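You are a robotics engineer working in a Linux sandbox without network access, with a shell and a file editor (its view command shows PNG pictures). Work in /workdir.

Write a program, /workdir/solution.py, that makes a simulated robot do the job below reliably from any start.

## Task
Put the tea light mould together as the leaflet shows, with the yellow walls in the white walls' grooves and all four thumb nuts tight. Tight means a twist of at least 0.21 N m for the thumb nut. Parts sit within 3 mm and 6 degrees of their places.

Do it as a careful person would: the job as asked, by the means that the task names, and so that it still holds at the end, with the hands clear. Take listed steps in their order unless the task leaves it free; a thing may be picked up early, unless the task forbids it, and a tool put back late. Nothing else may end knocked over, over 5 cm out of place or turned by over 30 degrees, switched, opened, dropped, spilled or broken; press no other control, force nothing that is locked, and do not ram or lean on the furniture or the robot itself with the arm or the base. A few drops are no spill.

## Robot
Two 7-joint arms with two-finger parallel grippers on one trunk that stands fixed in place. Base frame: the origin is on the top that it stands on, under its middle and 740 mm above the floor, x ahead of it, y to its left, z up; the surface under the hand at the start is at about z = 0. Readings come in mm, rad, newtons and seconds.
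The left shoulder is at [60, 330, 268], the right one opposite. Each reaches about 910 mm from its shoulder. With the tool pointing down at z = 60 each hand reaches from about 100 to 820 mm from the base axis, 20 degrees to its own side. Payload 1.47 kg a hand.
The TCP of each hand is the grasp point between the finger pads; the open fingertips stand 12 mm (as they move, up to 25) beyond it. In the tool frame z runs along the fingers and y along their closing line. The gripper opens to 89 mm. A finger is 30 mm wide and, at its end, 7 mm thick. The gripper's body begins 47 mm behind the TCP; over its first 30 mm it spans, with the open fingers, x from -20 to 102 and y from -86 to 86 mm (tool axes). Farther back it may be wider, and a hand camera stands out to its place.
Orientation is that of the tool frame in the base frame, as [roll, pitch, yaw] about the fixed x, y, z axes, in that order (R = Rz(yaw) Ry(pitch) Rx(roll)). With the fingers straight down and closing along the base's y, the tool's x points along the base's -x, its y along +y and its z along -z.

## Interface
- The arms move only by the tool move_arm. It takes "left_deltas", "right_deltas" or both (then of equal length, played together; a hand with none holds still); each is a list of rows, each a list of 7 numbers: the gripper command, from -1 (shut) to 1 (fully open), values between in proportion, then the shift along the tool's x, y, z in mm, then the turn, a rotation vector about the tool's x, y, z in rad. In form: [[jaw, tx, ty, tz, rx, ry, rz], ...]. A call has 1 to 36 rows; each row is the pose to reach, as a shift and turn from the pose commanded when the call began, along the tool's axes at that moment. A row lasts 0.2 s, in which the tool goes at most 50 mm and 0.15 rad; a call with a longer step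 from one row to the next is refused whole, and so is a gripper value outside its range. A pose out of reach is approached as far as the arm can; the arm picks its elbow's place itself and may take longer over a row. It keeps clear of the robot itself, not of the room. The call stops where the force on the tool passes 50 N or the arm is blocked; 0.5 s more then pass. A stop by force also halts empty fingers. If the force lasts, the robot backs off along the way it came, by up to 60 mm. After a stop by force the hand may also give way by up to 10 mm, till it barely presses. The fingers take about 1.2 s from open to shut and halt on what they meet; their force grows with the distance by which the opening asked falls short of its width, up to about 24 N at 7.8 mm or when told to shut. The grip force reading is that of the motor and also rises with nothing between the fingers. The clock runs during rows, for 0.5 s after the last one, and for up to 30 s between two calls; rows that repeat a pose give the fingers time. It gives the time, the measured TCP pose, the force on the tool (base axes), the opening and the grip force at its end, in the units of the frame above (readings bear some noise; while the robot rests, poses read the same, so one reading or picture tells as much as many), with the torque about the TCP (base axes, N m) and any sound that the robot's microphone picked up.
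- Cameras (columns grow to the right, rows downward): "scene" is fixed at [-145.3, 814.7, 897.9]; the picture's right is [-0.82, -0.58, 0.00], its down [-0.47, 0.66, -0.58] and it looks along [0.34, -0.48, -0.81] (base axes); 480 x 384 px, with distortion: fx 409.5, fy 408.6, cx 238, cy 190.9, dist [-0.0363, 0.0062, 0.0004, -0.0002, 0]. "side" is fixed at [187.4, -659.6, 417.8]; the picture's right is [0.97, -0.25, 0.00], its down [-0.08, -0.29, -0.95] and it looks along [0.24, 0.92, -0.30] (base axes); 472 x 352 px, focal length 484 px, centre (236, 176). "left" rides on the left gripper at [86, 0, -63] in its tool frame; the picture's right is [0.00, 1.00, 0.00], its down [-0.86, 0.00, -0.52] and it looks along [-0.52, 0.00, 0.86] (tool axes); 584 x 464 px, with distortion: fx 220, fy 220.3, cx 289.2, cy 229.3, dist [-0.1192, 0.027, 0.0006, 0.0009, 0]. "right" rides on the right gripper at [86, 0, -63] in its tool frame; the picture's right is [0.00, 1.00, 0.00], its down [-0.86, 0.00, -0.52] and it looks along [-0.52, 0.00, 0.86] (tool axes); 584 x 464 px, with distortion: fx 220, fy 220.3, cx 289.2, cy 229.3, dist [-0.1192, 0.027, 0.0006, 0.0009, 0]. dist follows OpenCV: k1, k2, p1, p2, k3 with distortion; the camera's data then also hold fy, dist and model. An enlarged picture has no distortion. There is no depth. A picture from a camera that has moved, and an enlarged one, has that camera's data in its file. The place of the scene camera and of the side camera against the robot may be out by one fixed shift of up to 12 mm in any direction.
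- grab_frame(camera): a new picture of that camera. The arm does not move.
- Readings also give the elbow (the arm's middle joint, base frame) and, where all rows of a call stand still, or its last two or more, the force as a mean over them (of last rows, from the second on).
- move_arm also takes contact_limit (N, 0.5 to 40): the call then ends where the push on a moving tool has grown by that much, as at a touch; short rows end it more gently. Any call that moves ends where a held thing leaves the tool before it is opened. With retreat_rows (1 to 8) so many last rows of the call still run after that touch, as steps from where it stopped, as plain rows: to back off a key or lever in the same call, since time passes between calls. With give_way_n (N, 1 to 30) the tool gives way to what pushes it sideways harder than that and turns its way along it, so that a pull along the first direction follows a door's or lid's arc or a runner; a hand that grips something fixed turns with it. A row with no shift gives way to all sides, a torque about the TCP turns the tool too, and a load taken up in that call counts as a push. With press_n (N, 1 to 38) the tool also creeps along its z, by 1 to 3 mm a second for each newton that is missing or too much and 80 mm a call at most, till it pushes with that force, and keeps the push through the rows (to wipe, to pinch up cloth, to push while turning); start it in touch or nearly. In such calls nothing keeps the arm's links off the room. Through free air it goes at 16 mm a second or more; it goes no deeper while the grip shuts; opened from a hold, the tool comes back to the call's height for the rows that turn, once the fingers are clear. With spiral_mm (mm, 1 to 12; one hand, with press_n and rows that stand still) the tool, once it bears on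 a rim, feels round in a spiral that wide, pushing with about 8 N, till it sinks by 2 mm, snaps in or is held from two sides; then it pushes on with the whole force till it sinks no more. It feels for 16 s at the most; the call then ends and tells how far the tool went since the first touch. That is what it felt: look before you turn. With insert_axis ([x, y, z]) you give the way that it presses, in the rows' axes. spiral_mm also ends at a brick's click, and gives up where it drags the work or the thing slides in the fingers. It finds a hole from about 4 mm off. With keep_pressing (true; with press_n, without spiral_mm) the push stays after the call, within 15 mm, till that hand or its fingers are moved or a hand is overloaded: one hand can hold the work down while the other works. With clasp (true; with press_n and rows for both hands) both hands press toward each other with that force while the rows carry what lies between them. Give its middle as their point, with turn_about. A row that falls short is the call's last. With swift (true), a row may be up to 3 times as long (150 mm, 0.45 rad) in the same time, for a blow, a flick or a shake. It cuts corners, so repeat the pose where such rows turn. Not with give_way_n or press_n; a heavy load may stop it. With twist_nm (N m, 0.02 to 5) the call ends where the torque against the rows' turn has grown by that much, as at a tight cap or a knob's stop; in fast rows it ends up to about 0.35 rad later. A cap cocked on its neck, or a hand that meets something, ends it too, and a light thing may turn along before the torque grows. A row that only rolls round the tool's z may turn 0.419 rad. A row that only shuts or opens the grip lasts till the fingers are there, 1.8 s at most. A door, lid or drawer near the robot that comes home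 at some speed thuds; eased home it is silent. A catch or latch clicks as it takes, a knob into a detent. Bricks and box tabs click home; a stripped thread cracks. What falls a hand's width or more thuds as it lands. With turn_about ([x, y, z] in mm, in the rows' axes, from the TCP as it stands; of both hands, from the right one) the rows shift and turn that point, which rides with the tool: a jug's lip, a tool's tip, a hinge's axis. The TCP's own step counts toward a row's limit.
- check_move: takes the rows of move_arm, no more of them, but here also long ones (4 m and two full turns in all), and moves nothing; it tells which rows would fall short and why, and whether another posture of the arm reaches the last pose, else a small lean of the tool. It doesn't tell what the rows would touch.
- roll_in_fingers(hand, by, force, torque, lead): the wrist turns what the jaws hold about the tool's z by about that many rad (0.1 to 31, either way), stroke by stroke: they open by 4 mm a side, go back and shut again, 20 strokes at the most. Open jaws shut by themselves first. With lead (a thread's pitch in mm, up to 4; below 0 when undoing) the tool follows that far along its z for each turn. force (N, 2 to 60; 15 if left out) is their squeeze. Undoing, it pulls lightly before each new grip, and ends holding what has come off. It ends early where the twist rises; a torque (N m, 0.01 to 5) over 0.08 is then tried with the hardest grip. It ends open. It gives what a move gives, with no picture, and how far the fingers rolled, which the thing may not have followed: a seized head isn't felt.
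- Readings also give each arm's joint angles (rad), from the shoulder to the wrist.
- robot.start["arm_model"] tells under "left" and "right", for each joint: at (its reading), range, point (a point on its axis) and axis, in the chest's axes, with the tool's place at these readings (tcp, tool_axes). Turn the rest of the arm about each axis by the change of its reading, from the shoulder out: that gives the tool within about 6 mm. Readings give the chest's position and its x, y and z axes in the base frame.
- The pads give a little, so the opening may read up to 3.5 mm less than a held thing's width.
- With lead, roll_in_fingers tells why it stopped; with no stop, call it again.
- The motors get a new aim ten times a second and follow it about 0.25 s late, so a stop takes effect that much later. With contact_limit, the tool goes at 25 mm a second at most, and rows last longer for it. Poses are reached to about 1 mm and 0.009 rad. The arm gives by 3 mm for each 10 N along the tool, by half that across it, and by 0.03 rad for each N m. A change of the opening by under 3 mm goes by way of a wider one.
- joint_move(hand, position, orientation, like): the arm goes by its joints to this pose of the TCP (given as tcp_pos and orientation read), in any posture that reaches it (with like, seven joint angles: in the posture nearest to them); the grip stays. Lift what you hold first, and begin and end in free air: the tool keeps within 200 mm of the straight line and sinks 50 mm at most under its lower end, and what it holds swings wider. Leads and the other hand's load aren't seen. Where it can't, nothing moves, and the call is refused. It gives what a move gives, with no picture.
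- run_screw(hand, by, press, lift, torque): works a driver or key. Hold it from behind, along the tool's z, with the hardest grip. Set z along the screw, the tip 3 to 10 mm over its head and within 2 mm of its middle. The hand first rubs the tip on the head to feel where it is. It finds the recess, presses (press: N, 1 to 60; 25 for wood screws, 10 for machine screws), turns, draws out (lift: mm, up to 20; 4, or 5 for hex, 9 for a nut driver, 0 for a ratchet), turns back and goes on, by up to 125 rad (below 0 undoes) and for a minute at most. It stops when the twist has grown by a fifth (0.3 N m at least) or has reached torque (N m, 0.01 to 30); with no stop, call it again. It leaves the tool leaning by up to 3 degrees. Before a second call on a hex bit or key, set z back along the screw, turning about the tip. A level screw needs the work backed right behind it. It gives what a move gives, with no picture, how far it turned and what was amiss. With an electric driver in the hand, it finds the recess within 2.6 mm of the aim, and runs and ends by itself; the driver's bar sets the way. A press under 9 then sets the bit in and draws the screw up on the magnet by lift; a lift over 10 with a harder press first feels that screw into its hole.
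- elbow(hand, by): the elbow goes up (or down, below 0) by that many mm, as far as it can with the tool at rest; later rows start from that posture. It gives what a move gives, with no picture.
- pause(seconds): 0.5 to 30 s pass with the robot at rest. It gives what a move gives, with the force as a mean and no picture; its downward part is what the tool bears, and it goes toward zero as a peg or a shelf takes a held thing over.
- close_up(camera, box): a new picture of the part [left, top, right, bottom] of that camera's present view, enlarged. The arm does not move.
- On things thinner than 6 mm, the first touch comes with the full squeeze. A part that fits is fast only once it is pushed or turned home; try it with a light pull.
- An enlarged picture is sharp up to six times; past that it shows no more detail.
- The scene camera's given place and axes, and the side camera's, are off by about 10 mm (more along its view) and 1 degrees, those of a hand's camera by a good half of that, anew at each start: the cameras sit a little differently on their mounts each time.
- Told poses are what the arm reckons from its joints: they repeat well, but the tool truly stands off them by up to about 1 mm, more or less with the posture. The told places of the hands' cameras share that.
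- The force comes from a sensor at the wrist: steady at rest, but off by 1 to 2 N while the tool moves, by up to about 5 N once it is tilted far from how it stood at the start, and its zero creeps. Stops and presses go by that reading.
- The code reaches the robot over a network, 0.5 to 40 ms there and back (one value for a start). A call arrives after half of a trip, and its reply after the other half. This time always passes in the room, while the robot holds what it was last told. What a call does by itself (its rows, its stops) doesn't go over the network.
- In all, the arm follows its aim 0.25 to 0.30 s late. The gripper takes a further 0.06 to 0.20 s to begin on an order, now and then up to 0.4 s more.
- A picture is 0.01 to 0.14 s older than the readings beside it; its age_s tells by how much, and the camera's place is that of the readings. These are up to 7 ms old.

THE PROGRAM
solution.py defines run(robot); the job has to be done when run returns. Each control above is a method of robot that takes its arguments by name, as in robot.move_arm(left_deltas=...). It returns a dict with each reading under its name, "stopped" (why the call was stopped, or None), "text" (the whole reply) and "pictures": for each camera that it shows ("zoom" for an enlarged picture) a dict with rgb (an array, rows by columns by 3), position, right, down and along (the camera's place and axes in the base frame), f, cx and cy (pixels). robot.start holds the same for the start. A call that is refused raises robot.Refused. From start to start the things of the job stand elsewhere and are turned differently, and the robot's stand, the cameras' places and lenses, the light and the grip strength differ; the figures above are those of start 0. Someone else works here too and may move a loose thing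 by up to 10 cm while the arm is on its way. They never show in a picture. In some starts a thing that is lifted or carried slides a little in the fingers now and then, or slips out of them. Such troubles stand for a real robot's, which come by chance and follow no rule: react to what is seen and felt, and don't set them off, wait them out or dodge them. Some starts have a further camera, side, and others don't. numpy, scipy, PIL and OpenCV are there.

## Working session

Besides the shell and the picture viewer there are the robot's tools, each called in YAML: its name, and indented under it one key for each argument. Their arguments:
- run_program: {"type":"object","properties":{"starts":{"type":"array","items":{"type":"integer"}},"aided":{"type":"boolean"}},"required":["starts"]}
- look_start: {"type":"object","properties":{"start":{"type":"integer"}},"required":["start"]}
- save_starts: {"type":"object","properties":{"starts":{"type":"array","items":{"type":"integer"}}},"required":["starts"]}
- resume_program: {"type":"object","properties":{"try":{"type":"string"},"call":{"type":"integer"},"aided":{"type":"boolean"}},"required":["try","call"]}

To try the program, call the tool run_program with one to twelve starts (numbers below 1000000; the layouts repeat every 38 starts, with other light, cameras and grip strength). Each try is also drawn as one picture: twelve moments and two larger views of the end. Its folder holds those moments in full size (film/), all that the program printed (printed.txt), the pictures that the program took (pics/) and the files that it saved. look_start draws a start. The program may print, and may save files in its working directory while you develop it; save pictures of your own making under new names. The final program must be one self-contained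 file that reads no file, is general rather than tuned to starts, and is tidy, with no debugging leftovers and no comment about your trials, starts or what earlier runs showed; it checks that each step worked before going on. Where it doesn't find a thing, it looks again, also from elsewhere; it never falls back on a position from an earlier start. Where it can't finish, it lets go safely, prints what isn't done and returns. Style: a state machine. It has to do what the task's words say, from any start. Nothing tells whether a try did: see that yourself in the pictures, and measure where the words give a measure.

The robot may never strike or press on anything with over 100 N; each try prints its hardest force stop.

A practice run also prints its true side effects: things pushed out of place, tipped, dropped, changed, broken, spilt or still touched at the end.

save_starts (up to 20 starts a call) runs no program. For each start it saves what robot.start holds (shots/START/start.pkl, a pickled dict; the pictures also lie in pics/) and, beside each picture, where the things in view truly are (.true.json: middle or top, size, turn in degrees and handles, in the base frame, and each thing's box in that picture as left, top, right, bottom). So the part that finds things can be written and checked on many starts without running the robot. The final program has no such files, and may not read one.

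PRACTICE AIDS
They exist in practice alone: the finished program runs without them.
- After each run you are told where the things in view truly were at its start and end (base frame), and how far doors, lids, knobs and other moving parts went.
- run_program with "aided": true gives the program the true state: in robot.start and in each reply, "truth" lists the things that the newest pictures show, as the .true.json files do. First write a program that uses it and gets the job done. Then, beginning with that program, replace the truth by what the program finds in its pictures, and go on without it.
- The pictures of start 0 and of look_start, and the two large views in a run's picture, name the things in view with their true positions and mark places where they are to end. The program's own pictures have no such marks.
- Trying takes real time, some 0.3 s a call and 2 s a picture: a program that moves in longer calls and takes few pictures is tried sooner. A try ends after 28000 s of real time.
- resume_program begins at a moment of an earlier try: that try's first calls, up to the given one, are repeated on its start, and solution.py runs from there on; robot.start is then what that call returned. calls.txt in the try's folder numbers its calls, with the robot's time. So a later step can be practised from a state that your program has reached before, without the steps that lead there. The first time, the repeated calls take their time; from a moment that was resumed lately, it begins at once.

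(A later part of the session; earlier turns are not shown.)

```bash
cd /workdir && cat src/g_job.py
```

```text
# ----------------------------------------------------------------------------
# The job, as a state machine: each state is a method that returns the next one
# ----------------------------------------------------------------------------

SURVEY_HEIGHT = 380.0
SURVEY_LINE = (560, 310, 60, -190)
TOUR = [shift(x, y) for x in (170, 470) for y in (-400, -130, 140, 410, 680)]
HELD_SPREAD = (1.0, 0.5, 0.4, 0.004, 0.003, 0.012)      # in the tool's axes
SLID_SPREAD = (7, 1, 5, 0.015, 0.15, 0.015)
THREAD_PITCH = 1.0
TIGHT_TWIST = 0.3           # N m, with a margin over the 0.21 that is asked for
SEATING_ATTEMPTS = 3        # with one grip, before the part is put down and gripped anew
MAX_SETBACKS, MAX_STALLS, MAX_CHOICES = 30, 4, 100


class Setback(Exception):
    """A step that did not work out."""


class Job:
    def __init__(self, robot):
        self.robot = robot
        self.hands = [Hand(robot, name) for name in ("left", "right")]
        self.world = World(self.hands)
        self.planner = Planner(self.world, self.hands)
        self.plan = None
        self.holding = False
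        self.way_out = None     # where the working hand goes to get clear
        self.spots = []         # places that need a closer look
        self.tour = []          # places to try while a part is missing
        self.setbacks = self.stalls = self.choices = 0

    def run(self):
        state = self.survey
        while state is not None:
            try:
                state = state()
            except (Setback, self.robot.Refused, ArithmeticError, ValueError) as setback:
                print(f"Setback in {state.__name__}: {setback}")
                self.setbacks += 1
                state = self.recover if self.setbacks < MAX_SETBACKS else self.finish

    # --- moving about ---

    @staticmethod
    def move(stopped):
        if stopped:
            raise Setback(f"the arm was {stopped}")

    def try_travel(self, hand, goal, load=None):
        for poses in self.planner.ways(hand, hand.aim, hand.present_roll(), goal, hand.opening, load):
            if hand.can_follow(thinned(poses, 24)):
                hand.came_by = [goal, hand.aim]
                self.move(hand.follow(poses + [goal]))
                return np.linalg.norm(hand.tool[:3, 3] - goal[:3, 3]) < 6 and angle_between(hand.tool, goal) < 0.06
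        return False

    def travel(self, hand, goal, load=None):
        """Goes to the goal through free air: directly, by way of the hand's easiest place, or back as it came."""
        middle = tool_pose(340, 0.75 * hand.shoulder[1], 300, 0.0)
        for detour in ([], [middle], hand.came_by + [middle]):
            if all(self.try_travel(hand, stop, load) for stop in detour + [goal]):
                return
        raise Setback("no clear way")

    def mind_arm(self, hand, goal):
        """Makes sure that the forearm and the wrist will be clear when the tool shifts on to the goal."""
        hand.raise_elbow(70 - 55 * slant(goal))
        if self.world.arm_clearance(hand.present_links() + goal[:3, 3] - hand.tool[:3, 3], [self.plan.part]) < 0:
            raise Setback("there is no room for the arm")

    def park(self, hand):
        goal = tool_pose(190, hand.side * 620, SURVEY_HEIGHT, hand.side * 1.1)
        if gap(hand.aim, goal) > 20:
            self.travel(hand, goal)

    def make_way_for(self, hand):
        for other in self.hands:
            if other is not hand:
                self.park(other)

    def withdraw(self, hand):
        goal, self.way_out = self.way_out, None
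        if goal is None:
            goal = raised(hand.aim, np.clip(200 - hand.aim[2, 3], 0, 50))
        self.move(hand.line(goal, step=16, hold=1))

    def best(self, plans, tries=40):
        """The cheapest plan that the arm can go through; plans like one that it cannot are put off."""
        for _ in range(tries):
            if not plans:
                break
            plan = min(plans, key=lambda p: p.cost)
            self.make_way_for(plan.hand)
            fault = self.planner.rehearse(plan)
            if fault is None:
                return plan
            plans = [other for other in plans if other is not plan and other.pick is not fault]
            for other in plans:
                other.cost += 3 * (other.place is fault) + (other.pick is plan.pick) + (other.hand is plan.hand)
        return None

    # --- looking ---

    def look_round(self, hand, spot, take_picture):
        """Pictures of a spot from four sides."""
        views = []
        for roll in (-2.1, -0.7, 0.7, 2.1)[::1 if hand.present_roll() < 0 else -1]:
            if any(self.try_travel(hand, tool) for tool in self.planner.viewpoints(hand, spot, roll)):
                hand.pause()
                views.append(take_picture())
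        return views

    def calibrate(self, hand, far_views=()):
        """Finds how the hand's camera really sits, from pictures of the plate taken all round."""
        world = self.world
        views = self.look_round(hand, world.plate, lambda: hand.close_up(PLATE, world.plate, 25))
        if len(views) < 2:
            raise Setback("the plate is out of this camera's sight")
        if not world.calibrate(hand, views + list(far_views)):
            raise Setback("the plate was not seen well enough to check the camera")

    def lose(self, part, spot):
        """Has a part looked for, first at that spot."""
        if part.seat is None:
            self.world.forget(part)
        part.doubted = True
        self.spots.insert(0, shift(*spot[:2, 3]))
        self.tour = sorted(TOUR, key=lambda place: gap(place, spot))

    def look_at_load(self, reach=None):
        """Measures the held part and, with a reach, the plate in the same picture."""
        plan, world = self.plan, self.world
        hand, part = plan.hand, plan.part
        hand.pause()
        part.pose = hand.tool @ plan.in_hand
        view = hand.close_up(PLATE, world.plate, 15) if reach else hand.close_up(part.kind.shape, part.pose, 25)
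        things = world.things(part, PLATE)
        fit = fit_pose([view], part.kind.shape, part.pose, HELD_SPREAD, 3, things, view.tool)
        if fit.support < 0.9:
            slid = fit_pose([view], part.kind.shape, part.pose, SLID_SPREAD, 14, things, view.tool)
            slid = fit_pose([view], part.kind.shape, slid.pose, np.divide(SLID_SPREAD, 3), 3, things, view.tool)
            fit = slid if slid.score > 1.12 * fit.score else fit
        if fit.support < 0.5:
            plan.attempts += SEATING_ATTEMPTS
            raise Setback(f"the {part.kind.name} is not seen as it should be in the fingers")
        part.pose, plan.in_hand = fit.pose, inverse(view.tool) @ fit.pose
        if reach and world.track_plate([view], world.plate, reach) is False:
            raise Setback("the plate is not where it was")

    # --- the held part against its target ---

    def goal_tool(self, height=0.0):
        """The tool pose that has the held part at that height over its target."""
        return self.world.plate @ raised(self.plan.target, height) @ inverse(self.plan.in_hand)

    def entry_height(self):
        kind = self.plan.part.kind
        return kind.entry - (self.plan.target[2, 3] - kind.height / 2)

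    def height_over_seat(self):
        plan = self.plan
        return (inverse(self.world.plate) @ plan.hand.tool @ plan.in_hand)[2, 3] - plan.target[2, 3]

    def touch_down(self, stopped):
        """Passes a stop by contact, but not the loss of the part."""
        if stopped and self.plan.hand.opening < self.plan.width - 6:
            self.move(stopped)

    # --- states: finding ---

    def survey(self):
        """Looks over the whole table from above."""
        world, hand = self.world, self.hands[0]
        if world.plate is None:
            for each in self.hands:
                self.move(each.line(raised(each.aim, SURVEY_HEIGHT - each.aim[2, 3])))
        self.make_way_for(hand)
        views, ahead = [], 300 + 40 * math.sin(2 * self.setbacks)
        for y in SURVEY_LINE[::1 if hand.aim[1, 3] > np.mean(SURVEY_LINE) else -1]:
            if self.try_travel(hand, tool_pose(ahead, y, SURVEY_HEIGHT, 0.0, 0.3)):
                hand.pause()
                views.append(hand.picture())
        if not hand.calibrated:
            world.find_scenery(views)
        if not world.find_plate(views) and world.plate is None:
            raise Setback("the plate was not found")
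        world.note_floor(views)
        if not hand.calibrated:
            self.calibrate(hand, world.nearest_views(views, world.plate, 3))
            world.find_scenery(views)
        for kind in filter(world.missing, LEAFLET_ORDER):
            world.adopt(kind, world.standing_fits(views, kind, TABLE_AREA))
        world.note_rest()
        world.note_floor(views)
        self.tour = sorted(TOUR, key=lambda place: gap(place, shift(400, -400)))
        return self.choose

    def search(self):
        """Looks closely at one spot: for missing parts, and whether the others are still as they were."""
        world, spot = self.world, self.spots.pop(0)
        hand = min(self.hands, key=lambda h: gap(shift(*h.shoulder), spot) + 330 * (not h.calibrated) - 150 * h.side)
        self.make_way_for(hand)
        if not hand.calibrated:
            self.calibrate(hand)
        hand.grip(8)
        views = self.look_round(hand, spot, hand.picture)
        if len(views) < 2:
            return self.choose
        plate_lost = gap(spot, world.plate) < 200 and not world.find_plate(views)
        for place in world.take_in(views, spot):
            self.tour = sorted(TOUR, key=lambda other: gap(other, place))
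        return self.survey if plate_lost else self.choose

    def choose(self):
        """Decides what comes next: a closer look, a stray part, the leaflet's next part, or the end."""
        world, self.plan = self.world, None
        self.choices += 1
        if self.choices > MAX_CHOICES:
            return self.finish
        if not self.spots and self.tour and any(world.missing(kind) for kind in LEAFLET_ORDER):
            self.spots.append(self.tour.pop(0))
        if self.spots:
            return self.search
        if world.due() is None:
            return self.finish
        self.plan = next(filter(None, map(self.best, self.options(world.due()))), None)
        return self.approach if self.plan else self.rethink

    def rethink(self):
        """With no part of the due kind within sight and reach: has them all looked for afresh."""
        kind = self.world.due()
        self.stalls += 1
        self.planner.spurned.clear()
        self.world.tumbled.add(kind)
        for part in self.world.loose(kind):
            self.world.phantoms += [(kind, part.pose)] * (not part.upright)
            self.lose(part, part.pose)
        return self.survey if self.stalls < MAX_STALLS else self.finish

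    def options(self, kind):
        """Lists of plans, in the order in which they are preferred."""
        world, planner = self.world, self.planner
        due = world.loose(kind)
        for part in world.loose():
            if world.lies_on_mould(part) or not part.upright:
                yield planner.direct_plans(part) if part in due else []
                yield planner.shunt_plans(part)
        if kind is NUT:
            yield [plan for nut in world.seated(NUT) if not nut.tight for plan in planner.tightening_plans(nut)]
        yield [plan for part in due for plan in planner.direct_plans(part)]
        for part in due:
            yield planner.shunt_plans(part)
        for part, other in itertools.product(due, world.loose()):
            if other is not part and separation(part.kind.shape, part.pose, other.kind.shape, other.pose, 30) < 30:
                yield planner.shunt_plans(other)

    # --- states: moving a part ---

    def approach(self):
        """Goes to just short of the part and looks whether it is still as planned."""
        plan, world = self.plan, self.world
        hand, part = plan.hand, plan.part
        if not hand.calibrated:
            self.calibrate(hand)
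        hand.set_opening(plan.pick.opening)
        expected = part.pose
        first, *lower = stand_offs(expected @ plan.on_part)
        self.travel(hand, first)
        self.mind_arm(hand, expected @ plan.on_part)
        for stop in lower:
            self.move(hand.line(stop, step=20))
        hand.pause()
        if part.seat is not None:
            if world.track_plate([hand.close_up(PLATE, world.plate, 15)], world.plate, 8) is False:
                raise Setback("the plate is not where it was")
            return self.reach
        view = hand.picture()
        fit = world.fit_part([view], part.kind, part.pose, 9, part)
        if fit is None:
            world.phantoms.append((part.kind, part.pose))
            raise Setback(f"the {part.kind.name} is not where it was")
        part.lay(fit.pose)
        if gap(part.pose, expected) > 12 or angle_between(part.pose, expected) > 0.2:
            return self.choose
        return self.reach

    def reach(self):
        """Brings the open fingers round the part."""
        plan = self.plan
        hand, tool = plan.hand, plan.part.pose @ plan.on_part
        self.way_out, plan.touched = tool @ shift(z=-HOVER), True
        self.move(hand.line(tool @ shift(z=-45), step=25))
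        self.move(hand.line(tool, step=5, hold=1, contact_limit=6))
        if np.linalg.norm(hand.tool[:3, 3] - tool[:3, 3]) > 4:
            raise Setback(f"the hand did not get to the {plan.part.kind.name}")
        return self.grasp if plan.part.seat is None else self.tighten

    def grasp(self):
        plan, world = self.plan, self.world
        hand, part, kind = plan.hand, plan.part, plan.part.kind
        fit = world.fit_part([hand.picture()], kind, part.pose, 3, part)
        if fit is None or gap(fit.pose, part.pose) > 4 or angle_between(fit.pose, part.pose) > 0.3:
            raise Setback(f"the {kind.name} is no longer between the fingers")
        hand.grip(0)
        if not plan.width - 5 < hand.opening < plan.width + 2.5:
            raise Setback(f"the fingers closed to {hand.opening:.0f} mm on the {kind.name}")
        self.holding, self.way_out = True, None
        plan.in_hand = plan.in_hand.copy()
        plan.in_hand[[0, 2], 3] = (inverse(hand.tool) @ fit.pose)[[0, 2], 3]
        clear, lifted = self.planner.lifting(plan, hand.aim)
        if world.lies_on_mould(part):
            self.move(hand.line(raised(hand.aim, 25), step=4, contact_limit=10))
        elif gap(clear, hand.aim) > 1:
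            self.move(hand.line(clear, step=10))
        self.move(hand.line(lifted, step=20))
        return self.carry

    def carry(self):
        plan = self.plan
        goal = self.goal_tool()
        if plan.part.kind is LONG_WALL and plan.place.seat is not None:
            goal[:3, 3] += 0.8 * (self.world.plate[:3, 3] - (goal @ plan.in_hand)[:3, 3]) * (1, 1, 0)
        self.travel(plan.hand, plan.over(goal), plan.load)
        self.mind_arm(plan.hand, goal)
        return self.set_down if plan.place.seat is None else self.align

    def set_down(self):
        """Lowers the part onto the table."""
        plan, hand = self.plan, self.plan.hand
        if plan.attempts <= 2 * SEATING_ATTEMPTS:
            self.look_at_load()
        lowest = gripper(round(plan.width)).bottom(self.goal_tool())
        self.move(hand.line(self.goal_tool(14), step=20))
        self.touch_down(hand.line(self.goal_tool(max(-2.5, 0.3 - lowest)), step=2, hold=1, contact_limit=3))
        return self.release

    def align(self):
        """Brings the held part to just over the studs, pin or grooves."""
        plan, hand = self.plan, self.plan.hand
        height = self.entry_height() + 7
        self.look_at_load(6)
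        self.move(hand.line(plan.over(self.goal_tool())))
        self.move(hand.line(self.goal_tool(height), step=15))
        self.look_at_load(2)
        if self.world.clearance([(gripper(round(plan.width)), self.goal_tool())], [plan.part]) < -0.5:
            plan.attempts += SEATING_ATTEMPTS
            raise Setback(f"the {plan.part.kind.name} has slid too far in the fingers")
        self.move(hand.line(self.goal_tool(height - 3)))
        return self.insert

    def insert(self):
        """Lowers the part into its seat, feeling for the way in where it bears on a rim."""
        plan = self.plan
        hand, kind = plan.hand, plan.part.kind
        entry, heights = self.entry_height(), [self.height_over_seat()]
        while heights[-1] > -2:
            heights.append(heights[-1] - (4.0 if 7 < heights[-1] < entry - 4 else 1.5))
        self.touch_down(hand.follow([self.goal_tool(h) for h in heights[1:]], contact_limit=6))
        lowest, highest = (3.5, 8.0) if kind is NUT else (-3.0, 2.3)
        on_rim = entry - (1.6 if kind is NUT else 2.5) < self.height_over_seat() < entry + 3
        if on_rim and (kind.round or plan.attempts):
            self.touch_down(hand.press(10, spiral_mm=4))
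        if kind is not NUT and 1.2 < self.height_over_seat() < entry - 2.5:
            self.touch_down(hand.press(14))
        if not lowest < self.height_over_seat() < highest:
            raise Setback(f"the {kind.name} stopped {self.height_over_seat():.1f} mm over its seat")
        plan.part.seat, plan.part.on_plate = plan.place.seat, raised(plan.target, self.height_over_seat() * (kind is NUT))
        centred = np.linalg.norm(plan.in_hand[:2, 3]) < 1.2 and plan.in_hand[2, 2] < -0.999
        return self.tighten if kind is NUT and centred else self.release

    def tighten(self):
        """Runs the nut down its stud until the twist rises."""
        plan = self.plan
        hand, nut = plan.hand, plan.part
        self.holding, self.way_out = False, hand.aim @ shift(z=-HOVER)
        seat = NUT.seats[nut.seat]
        rolled, stopped = hand.screw(31, TIGHT_TWIST, THREAD_PITCH)
        if "twist" not in (stopped or ""):
            raise Setback(f"the nut did not come tight: {stopped}")
        if nut.on_plate[2, 3] - seat[2, 3] - rolled * THREAD_PITCH / (2 * math.pi) > 3:
            return self.unscrew
        nut.on_plate, nut.tight = seat, True
        return self.release

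    def unscrew(self):
        """Takes off a nut that has jammed short of the bar."""
        plan = self.plan
        hand, nut = plan.hand, plan.part
        self.move(hand.turn_to(upright(0, 0, 0, hand.bearing(hand.aim) - STROKE / 2) @ FINGERS_DOWN))
        hand.screw(-31, 2 * TIGHT_TWIST, -THREAD_PITCH)
        hand.grip(0)
        self.holding, self.way_out = True, None
        plan.place.seat, plan.target, nut.seat = nut.seat, frame(plan.target[:3, :3], NUT.seats[nut.seat][:3, 3]), None
        raise Setback("the nut had jammed on its stud")

    def release(self):
        plan, world = self.plan, self.world
        hand, part = plan.hand, plan.part
        self.holding, self.way_out = False, hand.aim @ shift(z=-HOVER)
        hand.grip(plan.place.opening)
        if part.seat is None:
            part.lay(levelled(part.kind, world.plate @ plan.target))
        else:
            part.pose = world.plate @ part.on_plate
        self.withdraw(hand)
        return self.verify

    def verify(self):
        """Checks by sight that the part has stayed where it was left."""
        plan, world = self.plan, self.world
        hand, part = plan.hand, plan.part
        if part.seat is None:
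            stayed = world.confirm([hand.picture()], part)
        else:
            view = hand.close_up(PLATE, world.plate, 15)
            stayed = world.track_plate([view], world.plate, 9) is not False and world.confirm([view], part)
        if not stayed:
            raise Setback(f"the {part.kind.name} is not seen where it was left")
        return self.choose

    # --- states: setbacks and the end ---

    def recover(self):
        """Gets the hand clear after a setback, and has the place looked at again."""
        plan = self.plan
        if plan is None:
            for hand in self.hands:
                self.withdraw(hand)
            return self.survey
        hand, part = plan.hand, plan.part
        hand.pause()
        if self.holding and hand.opening > plan.width - 6:
            return self.reconsider
        if not self.holding and part.seat is None:
            self.planner.spurned.append(part.pose @ plan.on_part)
        if plan.touched and part.seat is None:
            self.world.tumbled.add(part.kind)
        for core in self.world.seated(CORE):
            core.doubted = self.holding and not self.world.seated(BAR)
        self.lose(part, hand.tool if self.holding else part.pose)
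        self.plan, self.holding = None, False
        if self.way_out is not None:
            hand.grip(plan.pick.opening)
        self.withdraw(hand)
        return self.choose

    def reconsider(self):
        """With the part still in the fingers: tries a seat again, or takes the part to the table."""
        plan, world = self.plan, self.world
        hand = plan.hand
        plan.attempts += 1
        if plan.attempts > 5 * SEATING_ATTEMPTS or hand.line(plan.over(hand.aim), step=5, contact_limit=15):
            self.let_go()
            raise Setback(f"the {plan.part.kind.name} had to be let go")
        to_seat = plan.place.seat is not None
        self.planner.spurned.append(plan.place.tool)
        if to_seat:
            self.try_travel(hand, raised(hand.aim, 260 - hand.aim[2, 3]), plan.load)
            hand.pause()
            plan.part.pose = hand.tool @ plan.in_hand
            to_seat = world.find_plate([hand.picture()]) and plan.attempts < SEATING_ATTEMPTS
            if not to_seat:
                self.spots.append(world.plate)
        for place in self.planner.places_for_load(plan, to_seat)[:12]:
            if self.try_travel(hand, plan.over(place.tool), plan.load) and hand.can_follow([place.tool]):
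                plan.aim_at(place, world.plate)
                return self.carry
        raise Setback(f"no place for the {plan.part.kind.name}")

    def let_go(self):
        """Lowers the held part onto whatever is under it and opens the fingers."""
        plan, hand = self.plan, self.plan.hand
        start, underside = hand.aim, plan.part.kind.shape.bottom(hand.aim @ plan.in_hand)
        hand.line(raised(start, -underside), step=5, contact_limit=4)
        hand.grip(plan.width + 12)
        plan.part.pose = hand.tool @ plan.in_hand
        self.holding, self.way_out = False, hand.aim @ shift(z=-HOVER)

    def finish(self):
        """Takes the hands clear and tells what is left undone."""
        world = self.world
        for hand in self.hands:
            try:
                if self.plan is not None and self.plan.hand is hand:
                    if self.holding:
                        self.let_go()
                    self.withdraw(hand)
                self.park(hand)
            except (Setback, self.robot.Refused) as setback:
                print(f"The {hand.name} hand stays where it is: {setback}")
        undone = [f"{len(world.open_seats(kind))} x {kind.name} not in place" for kind in LEAFLET_ORDER
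                  if world.open_seats(kind)]
        undone += ["a thumb nut is not tight" for nut in world.seated(NUT) if not nut.tight]
        print("Not done: " + "; ".join(undone) if undone else "The mould is put together and all four nuts are tight.")


def run(robot):
    Job(robot).run()
```

```bash
cd /workdir && cat tmp/h3.py; echo ------; cat tmp/c1.py; echo -----; cat dev/t_plan.py; echo ----; cat dev/snap.py; echo ----; cat dev/ed.py; cat dev/S.py
```

```text
import sys; sys.path.insert(0,'/workdir/dev')
from snap import *
for st in sys.argv[2:]:
  RUN=f'{sys.argv[1]}:{st}'; sn=data(RUN)[1]; prev=None
  for n in sorted(sn):
    d=sn[n]
    if 'look_at_load' not in d['stack']: prev=None; continue
    j=job_at(RUN,n); v=view(RUN,n,j); w=j.world; part=j.part
    first=prev is None
    if first: prev=d['in_hand']
    pose=v.tool@prev; things=w.things(part,PLATE); axes=upright(0,0,0,heading(v.tool))
    fit=fit_pose([v],part.kind.shape,pose,(.5,.5,4,.004,.003,.012),9,things,axes)
    slid=fit_pose([v],part.kind.shape,fit.pose,(.5,.5,2,.004,.05,.012),3,things,axes)
    def f(p):
        q=inverse(axes)@p; q0=inverse(axes)@pose; return ' '.join(f'{x:5.1f}' for x in np.r_[q[:3,3]-q0[:3,3],100*turn_of(q@inverse(q0))])
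    print(st,f'{n:3d}',d['hand'][0],part.kind.name[-9:].rjust(9),state(d)[:3],'1' if first else '2','|',f(fit.pose),f'{fit.support:.2f} {fit.score:.2f} {fit.count:3d} |',f(slid.pose),f'{slid.support:.2f} {slid.score:.2f}','*' if slid.score>1.08*fit.score else '','Z' if abs((inverse(axes)@fit.pose)[2,3]-pose[2,3])>1.2 else '',flush=True)
------
import sys,os; sys.path.insert(0,'/workdir/dev')
from common import *; from S import *
class R: pass
rows=[]
for s in sorted(map(int,os.listdir('shots'))):
    r=R(); r.start=start(s)
    for n in('left','right'):
        h=Hand(r,n); p=r.start['pictures'][n]; v=View(p,h)
        T=truth(s); ck=[t for t in T if t['name']=='resin clock face']
        pts=np.array([(x,y,0.) for x in range(150,460,6) for y in range(-300,400,6)]); pts=pts[v.sees(pts,[])]
        c=v.values(log_colour(cv2.GaussianBlur(v.rgb,(0,0),1)).astype('f4'),pts)
        H,a,b=np.histogram2d(c[:,0],c[:,1],80,[(-1,1),(-1,1)]); H=cv2.GaussianBlur(H,(0,0),1.2); i,j=np.unravel_index(H.argmax(),H.shape)
        near=np.hypot(c[:,0]-a[i]-.0125,c[:,1]-b[j]-.0125)<.08; m=np.median(c[near],0)
        white=np.median(log_colour(v.rgb)[440:460,220:360].reshape(-1,3),0)
        rows.append([s,n=='right',*m,*(h.table_colour-m),*(white-m),near.mean(),len(pts),*h.tool[:3,3],v.rgb.mean()])
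rows=np.array(rows); np.save('tmp/c1.npy',rows)
for k,nm in enumerate('s hand r b l dr db dl wr wb wl share n x y z mean'.split()): print(nm,np.percentile(rows[:,k],[0,2,15,50,85,98,100]))
print(rows[np.abs(rows[:,5:7]).max(axis=1)>.03])
-----
import sys,time; sys.path.insert(0,'/workdir/dev')
from common import *; from S import *
class R:
    def check_move(s,**k): return {'text':'ok'}
    Refused=Exception
def true_job(s):
    r=R(); r.start=start(s); job=Job(r); w=job.world; job.make_way_for=lambda h:None
    for t in truth(s):
        if t['name'] in NAMES: w.parts.append(Part(NAMES[t['name']],true_pose(t)))
        elif t['name']=='mould plate': w.plate=true_pose(t)
        elif 'leaflet' in t['name']: w.scenery.append((LEAFLET,upright(*t['centre'][:2],0,math.radians(t['yaw']+90))@shift(x=-96)))
        elif t['name']=='resin clock face': w.scenery.append((CLOCK,shift(*t['centre'][:2])))
    w.note_rest(); job.hands[0].calibrated=True
    x,y=np.meshgrid(np.arange(-80,760,6.),np.arange(-860,900,6.)); ymax=max(apply(p.pose,p.kind.shape.corners)[:,1].max() for p in w.parts)+20
    w.floor.margins=np.minimum(np.minimum(x+60,690-x),np.minimum(ymax-y,y+600)).astype(np.float32)
    return job
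def lean(t): return math.atan2(t[2,0],-t[2,2])
def play(job,limit=17,stop=None):
    w=job.world; out=[]
    for _ in range(limit):
        kind=next((k for k in LEAFLET_ORDER if w.open_seats(k)),None)
        if kind is None or stop and stop(): break
        plan=next(filter(None,map(job.best,job.options(kind))),None)
        if plan is None:
            out.append(f"NONE:{kind.name}{[p.pose[:2,3].round() for p in w.loose(kind)]}"); break
        part=plan.part; plan.hand.calibrated=True
        s=f"{plan.hand.name[0]}{plan.cost:.0f}"+(f"/{lean(plan.pick.tool):.2f}" if abs(lean(plan.pick.tool))>.1 else '')
        if plan.place.seat is None:
            part.lay(levelled(part.kind,w.plate@plan.target)); s=f'[{part.kind.name.split()[-2+(part.kind.round or part.kind is BAR)]} {s}>{lean(plan.place.tool):.2f} w{plan.width:.0f} at{part.pose[0,3]:.0f},{part.pose[1,3]:.0f}]'
        else: part.seat=plan.place.seat; part.on_plate=plan.target; part.pose=w.plate@part.on_plate; part.tight=True
        out.append(s)
    return ' '.join(out)
if __name__=='__main__':
  for s in map(int,sys.argv[1:]):
    t0=time.time(); job=true_job(s); w=job.world
    room=min(job.world.clearance([(gripper(42),w.plate@seat@turned(UP,t)@seating_holds(NUT)[0].tool)],w.parts+[PLATE],60) for seat in NUT.seats for t in NUT.turns)
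    print(s,play(job),f'roll-room {room:.0f} {time.time()-t0:.0f}s',flush=True)
----
"""Snapshots of a run, rebuilt with the present source.  snap.py RUN:START n1,n2,a-b [cols width] draws them."""
import sys,pickle,types,functools; sys.path.insert(0,'/workdir/dev')
import replay,S; from S import *; from mont import mont
@functools.lru_cache(maxsize=2)
def data(RUN):
    num,st=RUN.split(':'); f=open(f'/workdir/runs/{int(num):03d}_start{st}/snap.pkl','rb'); out={}
    while True:
        try: d=pickle.load(f); out[d['n']]=d
        except (EOFError,pickle.UnpicklingError): break
    return replay.load(RUN),out
def job_at(RUN,n):
    calls,sn=data(RUN); d=sn[n]; job=Job(replay.Player(calls)); w=job.world; w.plate=d['plate']
    w.scenery=[(getattr(S,a),b) for a,b in d['scenery']]; w.rest=[(getattr(S,a),b) for a,b in d['rest']]
    for k,pose,seat,on in d['parts']:
        p=Part(getattr(S,k),pose); p.seat,p.on_plate=seat,on; w.parts.append(p)
    for m in sorted(sn):
        e=sn[m]; h=job.hands[e['hand']=='right']
        if m<=n: h.mount,h.calibrated=e['mount'],e['cal']
    job.part=None if d['part'] is None else w.parts[d['part']]; job.hand=job.hands[d['hand']=='right']; job.d=d
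    return job
def view(RUN,n,job=None):
    calls,sn=data(RUN); d=sn[n]; job=job or job_at(RUN,n); h=job.hands[d['hand']=='right']
    for m in range(n,-1,-1):
        if isinstance(calls[m][2],dict) and h.name+'_tcp_pos' in calls[m][2] and calls[m][0] not in('grab_frame','close_up'): h.read(calls[m][2]); break
    rep=replay.decode(calls[n][2]); pic=rep['pictures'].get('zoom') or rep['pictures'][h.name]
    v=View(pic,h); v.n=n; return v
def state(d): return [s for s in d['stack'] if s in 'survey search approach grasp set_down align verify reconsider calibrate'.split()][0]
def picture(v,things,label='',hide=True):
    im=draw(v,[(sh,p,(0,0,255)) for sh,p in things if len(sh._samples)],1.5)
    cv2.putText(im,f'{v.n} {label}',(5,25),0,.9,(255,255,0),2); return im
def crop(v,im,pose,mm=60,k=1.5):
    q=apply(inverse(v.camera),pose[None,:3,3]); u=(v.pixels(q)[0]+.5)*k; r=int(mm*v.focal[0]/q[0,2]*k)
    return cv2.resize(cv2.getRectSubPix(im,(2*r,2*r),tuple(map(float,u))),(400,400),interpolation=cv2.INTER_CUBIC)
def numbers(txt,sn):
    out=[]
    for t in txt.split(','):
        a,_,b=t.partition('-'); out+=[n for n in sorted(sn) if int(a)<=n<=int(b or a)]
    return out
if __name__=='__main__':
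    RUN=sys.argv[1]; ims=[]
    for n in numbers(sys.argv[2],data(RUN)[1]):
        j=job_at(RUN,n); ims.append(picture(view(RUN,n,j),j.world.things(),state(j.d)))
    mont(ims,'/workdir/tmp/a.png',int(sys.argv[3]) if len(sys.argv)>3 else 2,int(sys.argv[4]) if len(sys.argv)>4 else 700)
----
def sub(p,a,b,n=1):
    p='/workdir/src/'+p if not p.startswith('/') else p
    s=open(p).read(); assert a in s,(p,a); open(p,'w').write(s.replace(a,b) if n==0 else s.replace(a,b,n))
def between(p,a,b,new):
    p='/workdir/src/'+p if not p.startswith('/') else p
    s=open(p).read(); i=s.index(a); j=s.index(b,i) if b else len(s); open(p,'w').write(s[:i]+new+s[j:])
"""loads src/*.py as one module"""
import glob
for _f in sorted(glob.glob('/workdir/src/*.py')):
    exec(compile(open(_f).read(),_f,'exec'),globals())
NAMES={'mould core':CORE,'long mould wall':LONG_WALL,'short mould wall':SHORT_WALL,'clamp bar':BAR,'thumb nut':NUT}
def true_pose(t):
    k=NAMES.get(t['name']); yaw=math.radians(t['yaw'])
    if k in (SHORT_WALL,BAR): yaw+=math.pi/2
    z=t['foot_top_z'][0]+k.height/2 if k else 0
    return upright(t['centre'][0],t['centre'][1],z,yaw)
def draw(view,items,k=1.5,hidden=()):
    im=cv2.resize(np.ascontiguousarray(np.clip(view.rgb,0,255).astype(np.uint8)[:,:,::-1]),None,fx=k,fy=k,interpolation=cv2.INTER_CUBIC)
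    cam=view.camera
    for shape,pose,col in items:
        if len(shape._samples): pts=shape.visible_edges(pose,cam[:3,3],view.blockers(hidden))[0]
        else: pts=shape.skin
        q=apply(inverse(cam)@pose,pts); q=q[view.shows(q)]
        for u,v in (view.pixels(q)+.5)*k-.5: cv2.circle(im,(int(round(u*16)),int(round(v*16))),14,col,-1,cv2.LINE_AA,4)
    return im
np.set_printoptions(precision=2,suppress=True,linewidth=170)
```

```bash
cd /workdir && sed -n 50,75p src/f_plan.py; cat dev/trace.py dev/rec.py dev/abort.py dev/drop.py dev/loose.py dev/tr.py; ls runs | tail -15
```

```text
    return 2 * lean ** 2 + 12 * side if LEAN_RANGE[0] < lean < LEAN_RANGE[1] and side < 0.6 else math.inf


def stance(kind, up):
    """The pose of a part that rests on the table with that direction of its own upward."""
    pose = tilted(np.eye(4), np.array(up), UP)
    return raised(pose, -kind.shape.bottom(pose))


@functools.lru_cache(maxsize=None)
def onward_holds(kind, up):
    """The best hold of each sort with which a part in that stance is turned further toward standing right."""
    best = {}
    for hold, next_up in turning_holds(kind, stance(kind, up), (0,), (0,)):
        level = abs(hold.tool[:3, 1] @ up) < 0.01
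        if level and kind.regrips(next_up) < kind.regrips(up):
            best.setdefault((*hold.tool[:3, 1].round(2), *next_up.round(2)), hold)
    return list(best.values())[:8]


def turning_holds(kind, pose, offsets=(0, 1, -1, 2, -2), lifts=(0, 6, 14)):
    """Holds for a part as it lies, each with the direction in the part that is to be up when it is set down."""
    lying_up, holds = pose[2, :3], []
    askew = angle_between(pose, levelled(kind, pose)) > 0.3
    bases = [turned(UP, turn) for turn in (TWELFTHS if kind.round else TWELFTHS[::6])]
    bases += [turned(X_AXIS, turn) for turn in (math.pi / 2, -math.pi / 2)]
# ---- development trace ----
import time as _t2
_tf=open('trace.txt','w')
def _log(*a):
    print(*a,file=_tf); _tf.flush()
_rd=Hand.read
def _read(s,reply):
    _rd(s,reply); Hand.t=reply.get('t',0)
Hand.read=_read
def _pp(p):
    return f"{p.kind.name}{'' if p.seat is None else '#%d'%p.seat}{'T' if p.tight else ''}({p.pose[0,3]:.0f},{p.pose[1,3]:.0f},{p.pose[2,3]:.0f}{'' if p.upright else ' up '+str(p.pose[2,:3].round(2))})"
def _wrap(name,f):
    def g(s):
        c=_t2.process_time(); n=getattr(s.robot,'n',0); t=Hand.t; res='EXC'
        try:
            nxt=f(s); res=nxt and nxt.__name__; return nxt
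        except Exception as e:
            res='EXC '+repr(e)
            if not isinstance(e,Setback):
                import traceback; _log(traceback.format_exc())
            raise
        finally:
            p=s.plan; ex=''
            if p is not None and name in('choose','reconsider'): ex=f"{p.hand.name} {_pp(p.part)} -> {p.place.seat} {p.place.tool[:3,3].round()} cost {p.cost:.1f} lean {math.atan2(p.pick.tool[2,0],-p.pick.tool[2,2]):.2f} open {p.pick.opening:.0f}"
            if name in('survey','search'): ex=' '.join(map(_pp,s.world.parts))+f" missing {[s.world.missing(k) for k in LEAFLET_ORDER]} scenery {len(s.world.scenery)} rest {len(s.world.rest)}"
            if name=='insert' and p is not None: ex=f"h {s.height_over_seat():.1f}"
            _log(f"n{n} t{t:.0f} cpu{_t2.process_time()-c:.1f} {name} -> {res} {ex}")
    g.__name__=name; return g
for _n in 'survey search choose rethink approach reach grasp carry set_down align insert tighten unscrew release verify recover reconsider finish'.split():
    setattr(Job,_n,_wrap(_n,getattr(Job,_n)))
# snapshots of the beliefs at each picture
import pickle as _p3
_sf=open('snap.pkl','wb'); _J=[]
_ji=Job.__init__
def _jinit(s,*a):
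    _ji(s,*a); _J.append(s)
Job.__init__=_jinit
_vi=View.__init__
def _vinit(s,picture,hand):
    _vi(s,picture,hand); j=_J[-1]; w=j.world; p=j.plan
    nm=lambda sh:[k for k,v in globals().items() if v is sh][0]
    import sys
    f=sys._getframe(); st=[]
    while f: st.append(f.f_code.co_name); f=f.f_back
    _p3.dump(dict(n=j.robot.n,stack=st,hand=hand.name,tool=s.tool,opening=hand.opening,mount=hand.mount,cal=hand.calibrated,plate=w.plate,
        scenery=[(nm(a),b) for a,b in w.scenery],rest=[(nm(a),b) for a,b in w.rest],
        parts=[(nm(q.kind),q.pose,q.seat,q.on_plate) for q in w.parts],part=w.parts.index(p.part) if p and p.part in w.parts else None,in_hand=p and p.in_hand,holding=j.holding),_sf); _sf.flush()
View.__init__=_vinit
# ---- development recorder (not part of the final program) ----
import pickle as _pk, time as _tm, traceback as _tb
class _Rec:
    def __init__(s,robot):
        s._r=robot; s.start=robot.start; s.Refused=robot.Refused; s._f=open('rec.pkl','wb'); s._dump(('start',{},robot.start)); s.n=0
    def _dump(s,item):
        name,kw,rep=item
        if isinstance(rep,dict) and rep.get('pictures'):
            rep=dict(rep,pictures={k:dict(p,rgb=cv2.imencode('.png',p['rgb'])[1]) for k,p in rep['pictures'].items()})
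        _pk.dump((name,kw,rep),s._f); s._f.flush()
    def __getattr__(s,name):
        def call(**kw):
            s.n+=1
            try: rep=getattr(s._r,name)(**kw)
            except s.Refused as e:
                s._dump((name,kw,str(e))); raise
            s._dump((name,kw,rep)); return rep
        return call
_run=run
def run(robot):
    try: _run(_Rec(robot))
    except Exception: print(_tb.format_exc()[-900:])
# ---- development: give up early ----
_LIMIT=globals().get('_LIMIT',1500)
MAX_SETBACKS=9
_ch=Job.choose
def _choose(s):
    if Hand.t>_LIMIT:
        print('ABORT by time'); return None
    return _ch(s)
_choose.__name__='choose'
Job.choose=_choose
# ---- development: the program lets parts fall by itself, to practise the recovery ----
_rng=np.random.default_rng(int(abs(_t2.time()*1000)+__import__('os').getpid())%2**31)
_DROPS=globals().get('_DROPS',2)
_when=sorted(_rng.choice(np.arange(1,13),_DROPS,replace=False)); _carries=[0]
_ca=Job.carry; _fo=Hand.follow
def _carry(s):
    _carries[0]+=1
    if _carries[0] not in _when: return _ca(s)
    def follow(h,poses,**o):
        Hand.follow=_fo
        k=int(_rng.integers(1,len(poses)+1)); stop=_fo(h,poses[:k],**o)
        if stop: return stop
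        h.grip(s.plan.width+14); h.grip(0)
        _log(f'INJECTED drop of {s.plan.part.kind.name} at {h.tool[:3,3].round()}')
        return 'stopped: the held thing left the tool (practice)'
    Hand.follow=follow
    try: return _ca(s)
    finally: Hand.follow=_fo
_carry.__name__='carry'
Job.carry=_carry
# ---- development: nuts are only set on ----
def tighten(s):
    s.plan.part.tight=True; s.plan.hand.screw(6,0.3,1.0,1); s.plan.part.on_plate=raised(s.plan.part.on_plate,-0.5)
    return s.release
Job.tighten=tighten
import sys,glob,re
r,st=sys.argv[1].split(':'); a=int(sys.argv[2]) if len(sys.argv)>2 else 0; b=int(sys.argv[3]) if len(sys.argv)>3 else 99999
plain=re.compile(r'(approach -> reach|reach -> grasp|grasp -> carry|carry -> align|align -> insert|release -> verify|verify -> choose|choose -> search|carry -> set_down|set_down -> release|tighten -> release|recover -> \w+) *$')
last=set()
for l in open(f'/workdir/runs/{int(r):03d}_start{st}/trace.txt'):
    l=l.rstrip(); m=re.match(r'n(\d+) ',l)
    if m and not a<=int(m.group(1))<=b: continue
    if plain.search(l): continue
    for x,y in (('mould core','C'),('long wall','L'),('short wall','S'),('clamp bar','B'),('thumb nut','N'),(' -> approach','')): l=l.replace(x,y)
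    if ' missing [' in l:
        items=re.findall(r'[CLSBN](?:#\d)?T?\([^)]*\)',l)
        def key(i):
            v=[int(x) for x in re.match(r'[^(]*\((-?\d+),(-?\d+),(-?\d+)',i).groups()]; return i.split('(')[0],v
        new=[i for i in items if not any(key(i)[0]==key(j)[0] and max(abs(p-q) for p,q in zip(key(i)[1],key(j)[1]))<4 for j in last)]
        head=l[:l.index(items[0])] if items else l[:l.index(' missing')]
        last=items; l=head+' '.join(new)+l[l.index(' missing'):]
    print(l[:300])
014_start5
014_start8
015_start22
016_start39
016_start44
016_start47
016_start50
016_start53
016_start55
016_start60
016_start63
016_start69
016_start70
016_start73
016_start74
```

```bash
cd /workdir && grep -n "no room for the strokes" -B6 -A8 runs/016_start73/trace.txt | cut -c1-260; cat dev/replay.py | head -60
```

```text
142-n562 t1244 cpu0.1 approach -> reach 
143-n567 t1280 cpu0.0 reach -> grasp 
144-n569 t1284 cpu0.1 grasp -> carry 
145-n572 t1288 cpu0.1 carry -> align 
146-n575 t1294 cpu0.3 align -> insert 
147-n582 t1299 cpu0.0 insert -> tighten h 6.5
148:n583 t1301 cpu0.1 tighten -> EXC Setback('the nut did not come tight: the arm has no room for the strokes') 
149-n584 t1357 cpu0.0 recover -> choose 
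150-n587 t1360 cpu0.0 choose -> search 
151-n587 t1360 cpu0.2 search -> EXC Setback('the arm was stopped in row 10 (left hand): the held thing left the tool; the commanded pose is now the measured one') mould core#1(294,139,29) mould core#0(226,141,29) short wall#0(183,141,40) short wall#1(337,139,4
152-n590 t1364 cpu0.0 recover -> survey 
153-n592 t1366 cpu3.9 survey -> choose mould core#1(404,169,29) mould core#0(336,168,30) short wall#0(293,168,40) short wall#1(447,170,40) clamp bar#1(462,170,64) clamp bar#0(278,167,64) thumb nut#3T(462,132,76) thumb nut(358,76,8) thumb nut#0T(279,129,76) thu
154-n609 t1384 cpu0.3 choose -> approach left thumb nut#1(461,208,82) -> None [461. 208. 103.] cost 6.9 lean 0.00 open 43
155-n610 t1384 cpu0.2 approach -> reach 
156-n614 t1392 cpu0.0 reach -> tighten 
"""Replays a recorded run offline: python3 dev/replay.py RUN ; or import and use play()."""
import sys,pickle,glob; sys.path.insert(0,'/workdir/dev')
import numpy as np, cv2
def folder(r): return glob.glob(f'/workdir/runs/{int(r):03d}_*')[0]
def load(r):
    out=[]; f=open(folder(r.split(':')[0])+'/rec.pkl' if ':' not in r else glob.glob(f"/workdir/runs/{int(r.split(':')[0]):03d}_start{r.split(':')[1]}")[0]+'/rec.pkl','rb')
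    while True:
        try: out.append(pickle.load(f))
        except EOFError: return out
def decode(rep):
    if isinstance(rep,dict) and rep.get('pictures'):
        rep=dict(rep,pictures={k:dict(p,rgb=cv2.imdecode(p['rgb'],1)) for k,p in rep['pictures'].items()})
    return rep
class End(BaseException): pass
class Player:
    class Refused(Exception): pass
    def __init__(s,calls): s.calls=calls; s.start=decode(calls[0][2]); s.n=0; s.truth=s.start.get('truth')
    def __getattr__(s,name):
        def call(**kw):
            if name=='check_move' and (s.n+1>=len(s.calls) or s.calls[s.n+1][0]!=name): return {'text':'ok'}
            s.n+=1
            while s.n<len(s.calls) and s.calls[s.n][0]=='check_move'!=name: s.n+=1
            if s.n>=len(s.calls) or s.calls[s.n][0]!=name: raise End(f'call {s.n}: {name}')
            rep=s.calls[s.n][2]
            if isinstance(rep,str): raise s.Refused(rep)
            if rep.get('truth'): s.truth=rep['truth']
            return decode(rep)
        return call
def listing(calls,a=0,b=9999):
    last="left"
    for i,(n,kw,rep) in enumerate(calls):
        if not a<=i<=b or n=='start': continue
        h=kw.get('hand') or kw.get('camera') or ('left' if 'left_deltas' in kw else 'right' if 'right_deltas' in kw else last); last=h
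        rows=kw.get(h+'_deltas'); o={k:v for k,v in kw.items() if 'deltas' not in k and k not in('box','hand','camera')}
        if isinstance(rep,str): print(i,n,'REFUSED',rep); continue
        if n=='check_move':
            if 'fall short' in rep['text']: print(i,n,rep['text'][:200])
            continue
        if 't' not in rep or h+'_tcp_pos' not in rep: print(i,n); continue
        print(i,n[:5],h[0],len(rows) if rows else '',o or '',f"t{rep['t']:.0f}",rep[h+'_tcp_pos'],'w',rep[h+'_width'],'F',rep[h+'_force'],'T',rep[h+'_torque'],rep['stopped'] or '')
if __name__=='__main__':
    last='left'
    listing(load(sys.argv[1]),*map(int,sys.argv[2:]))
```

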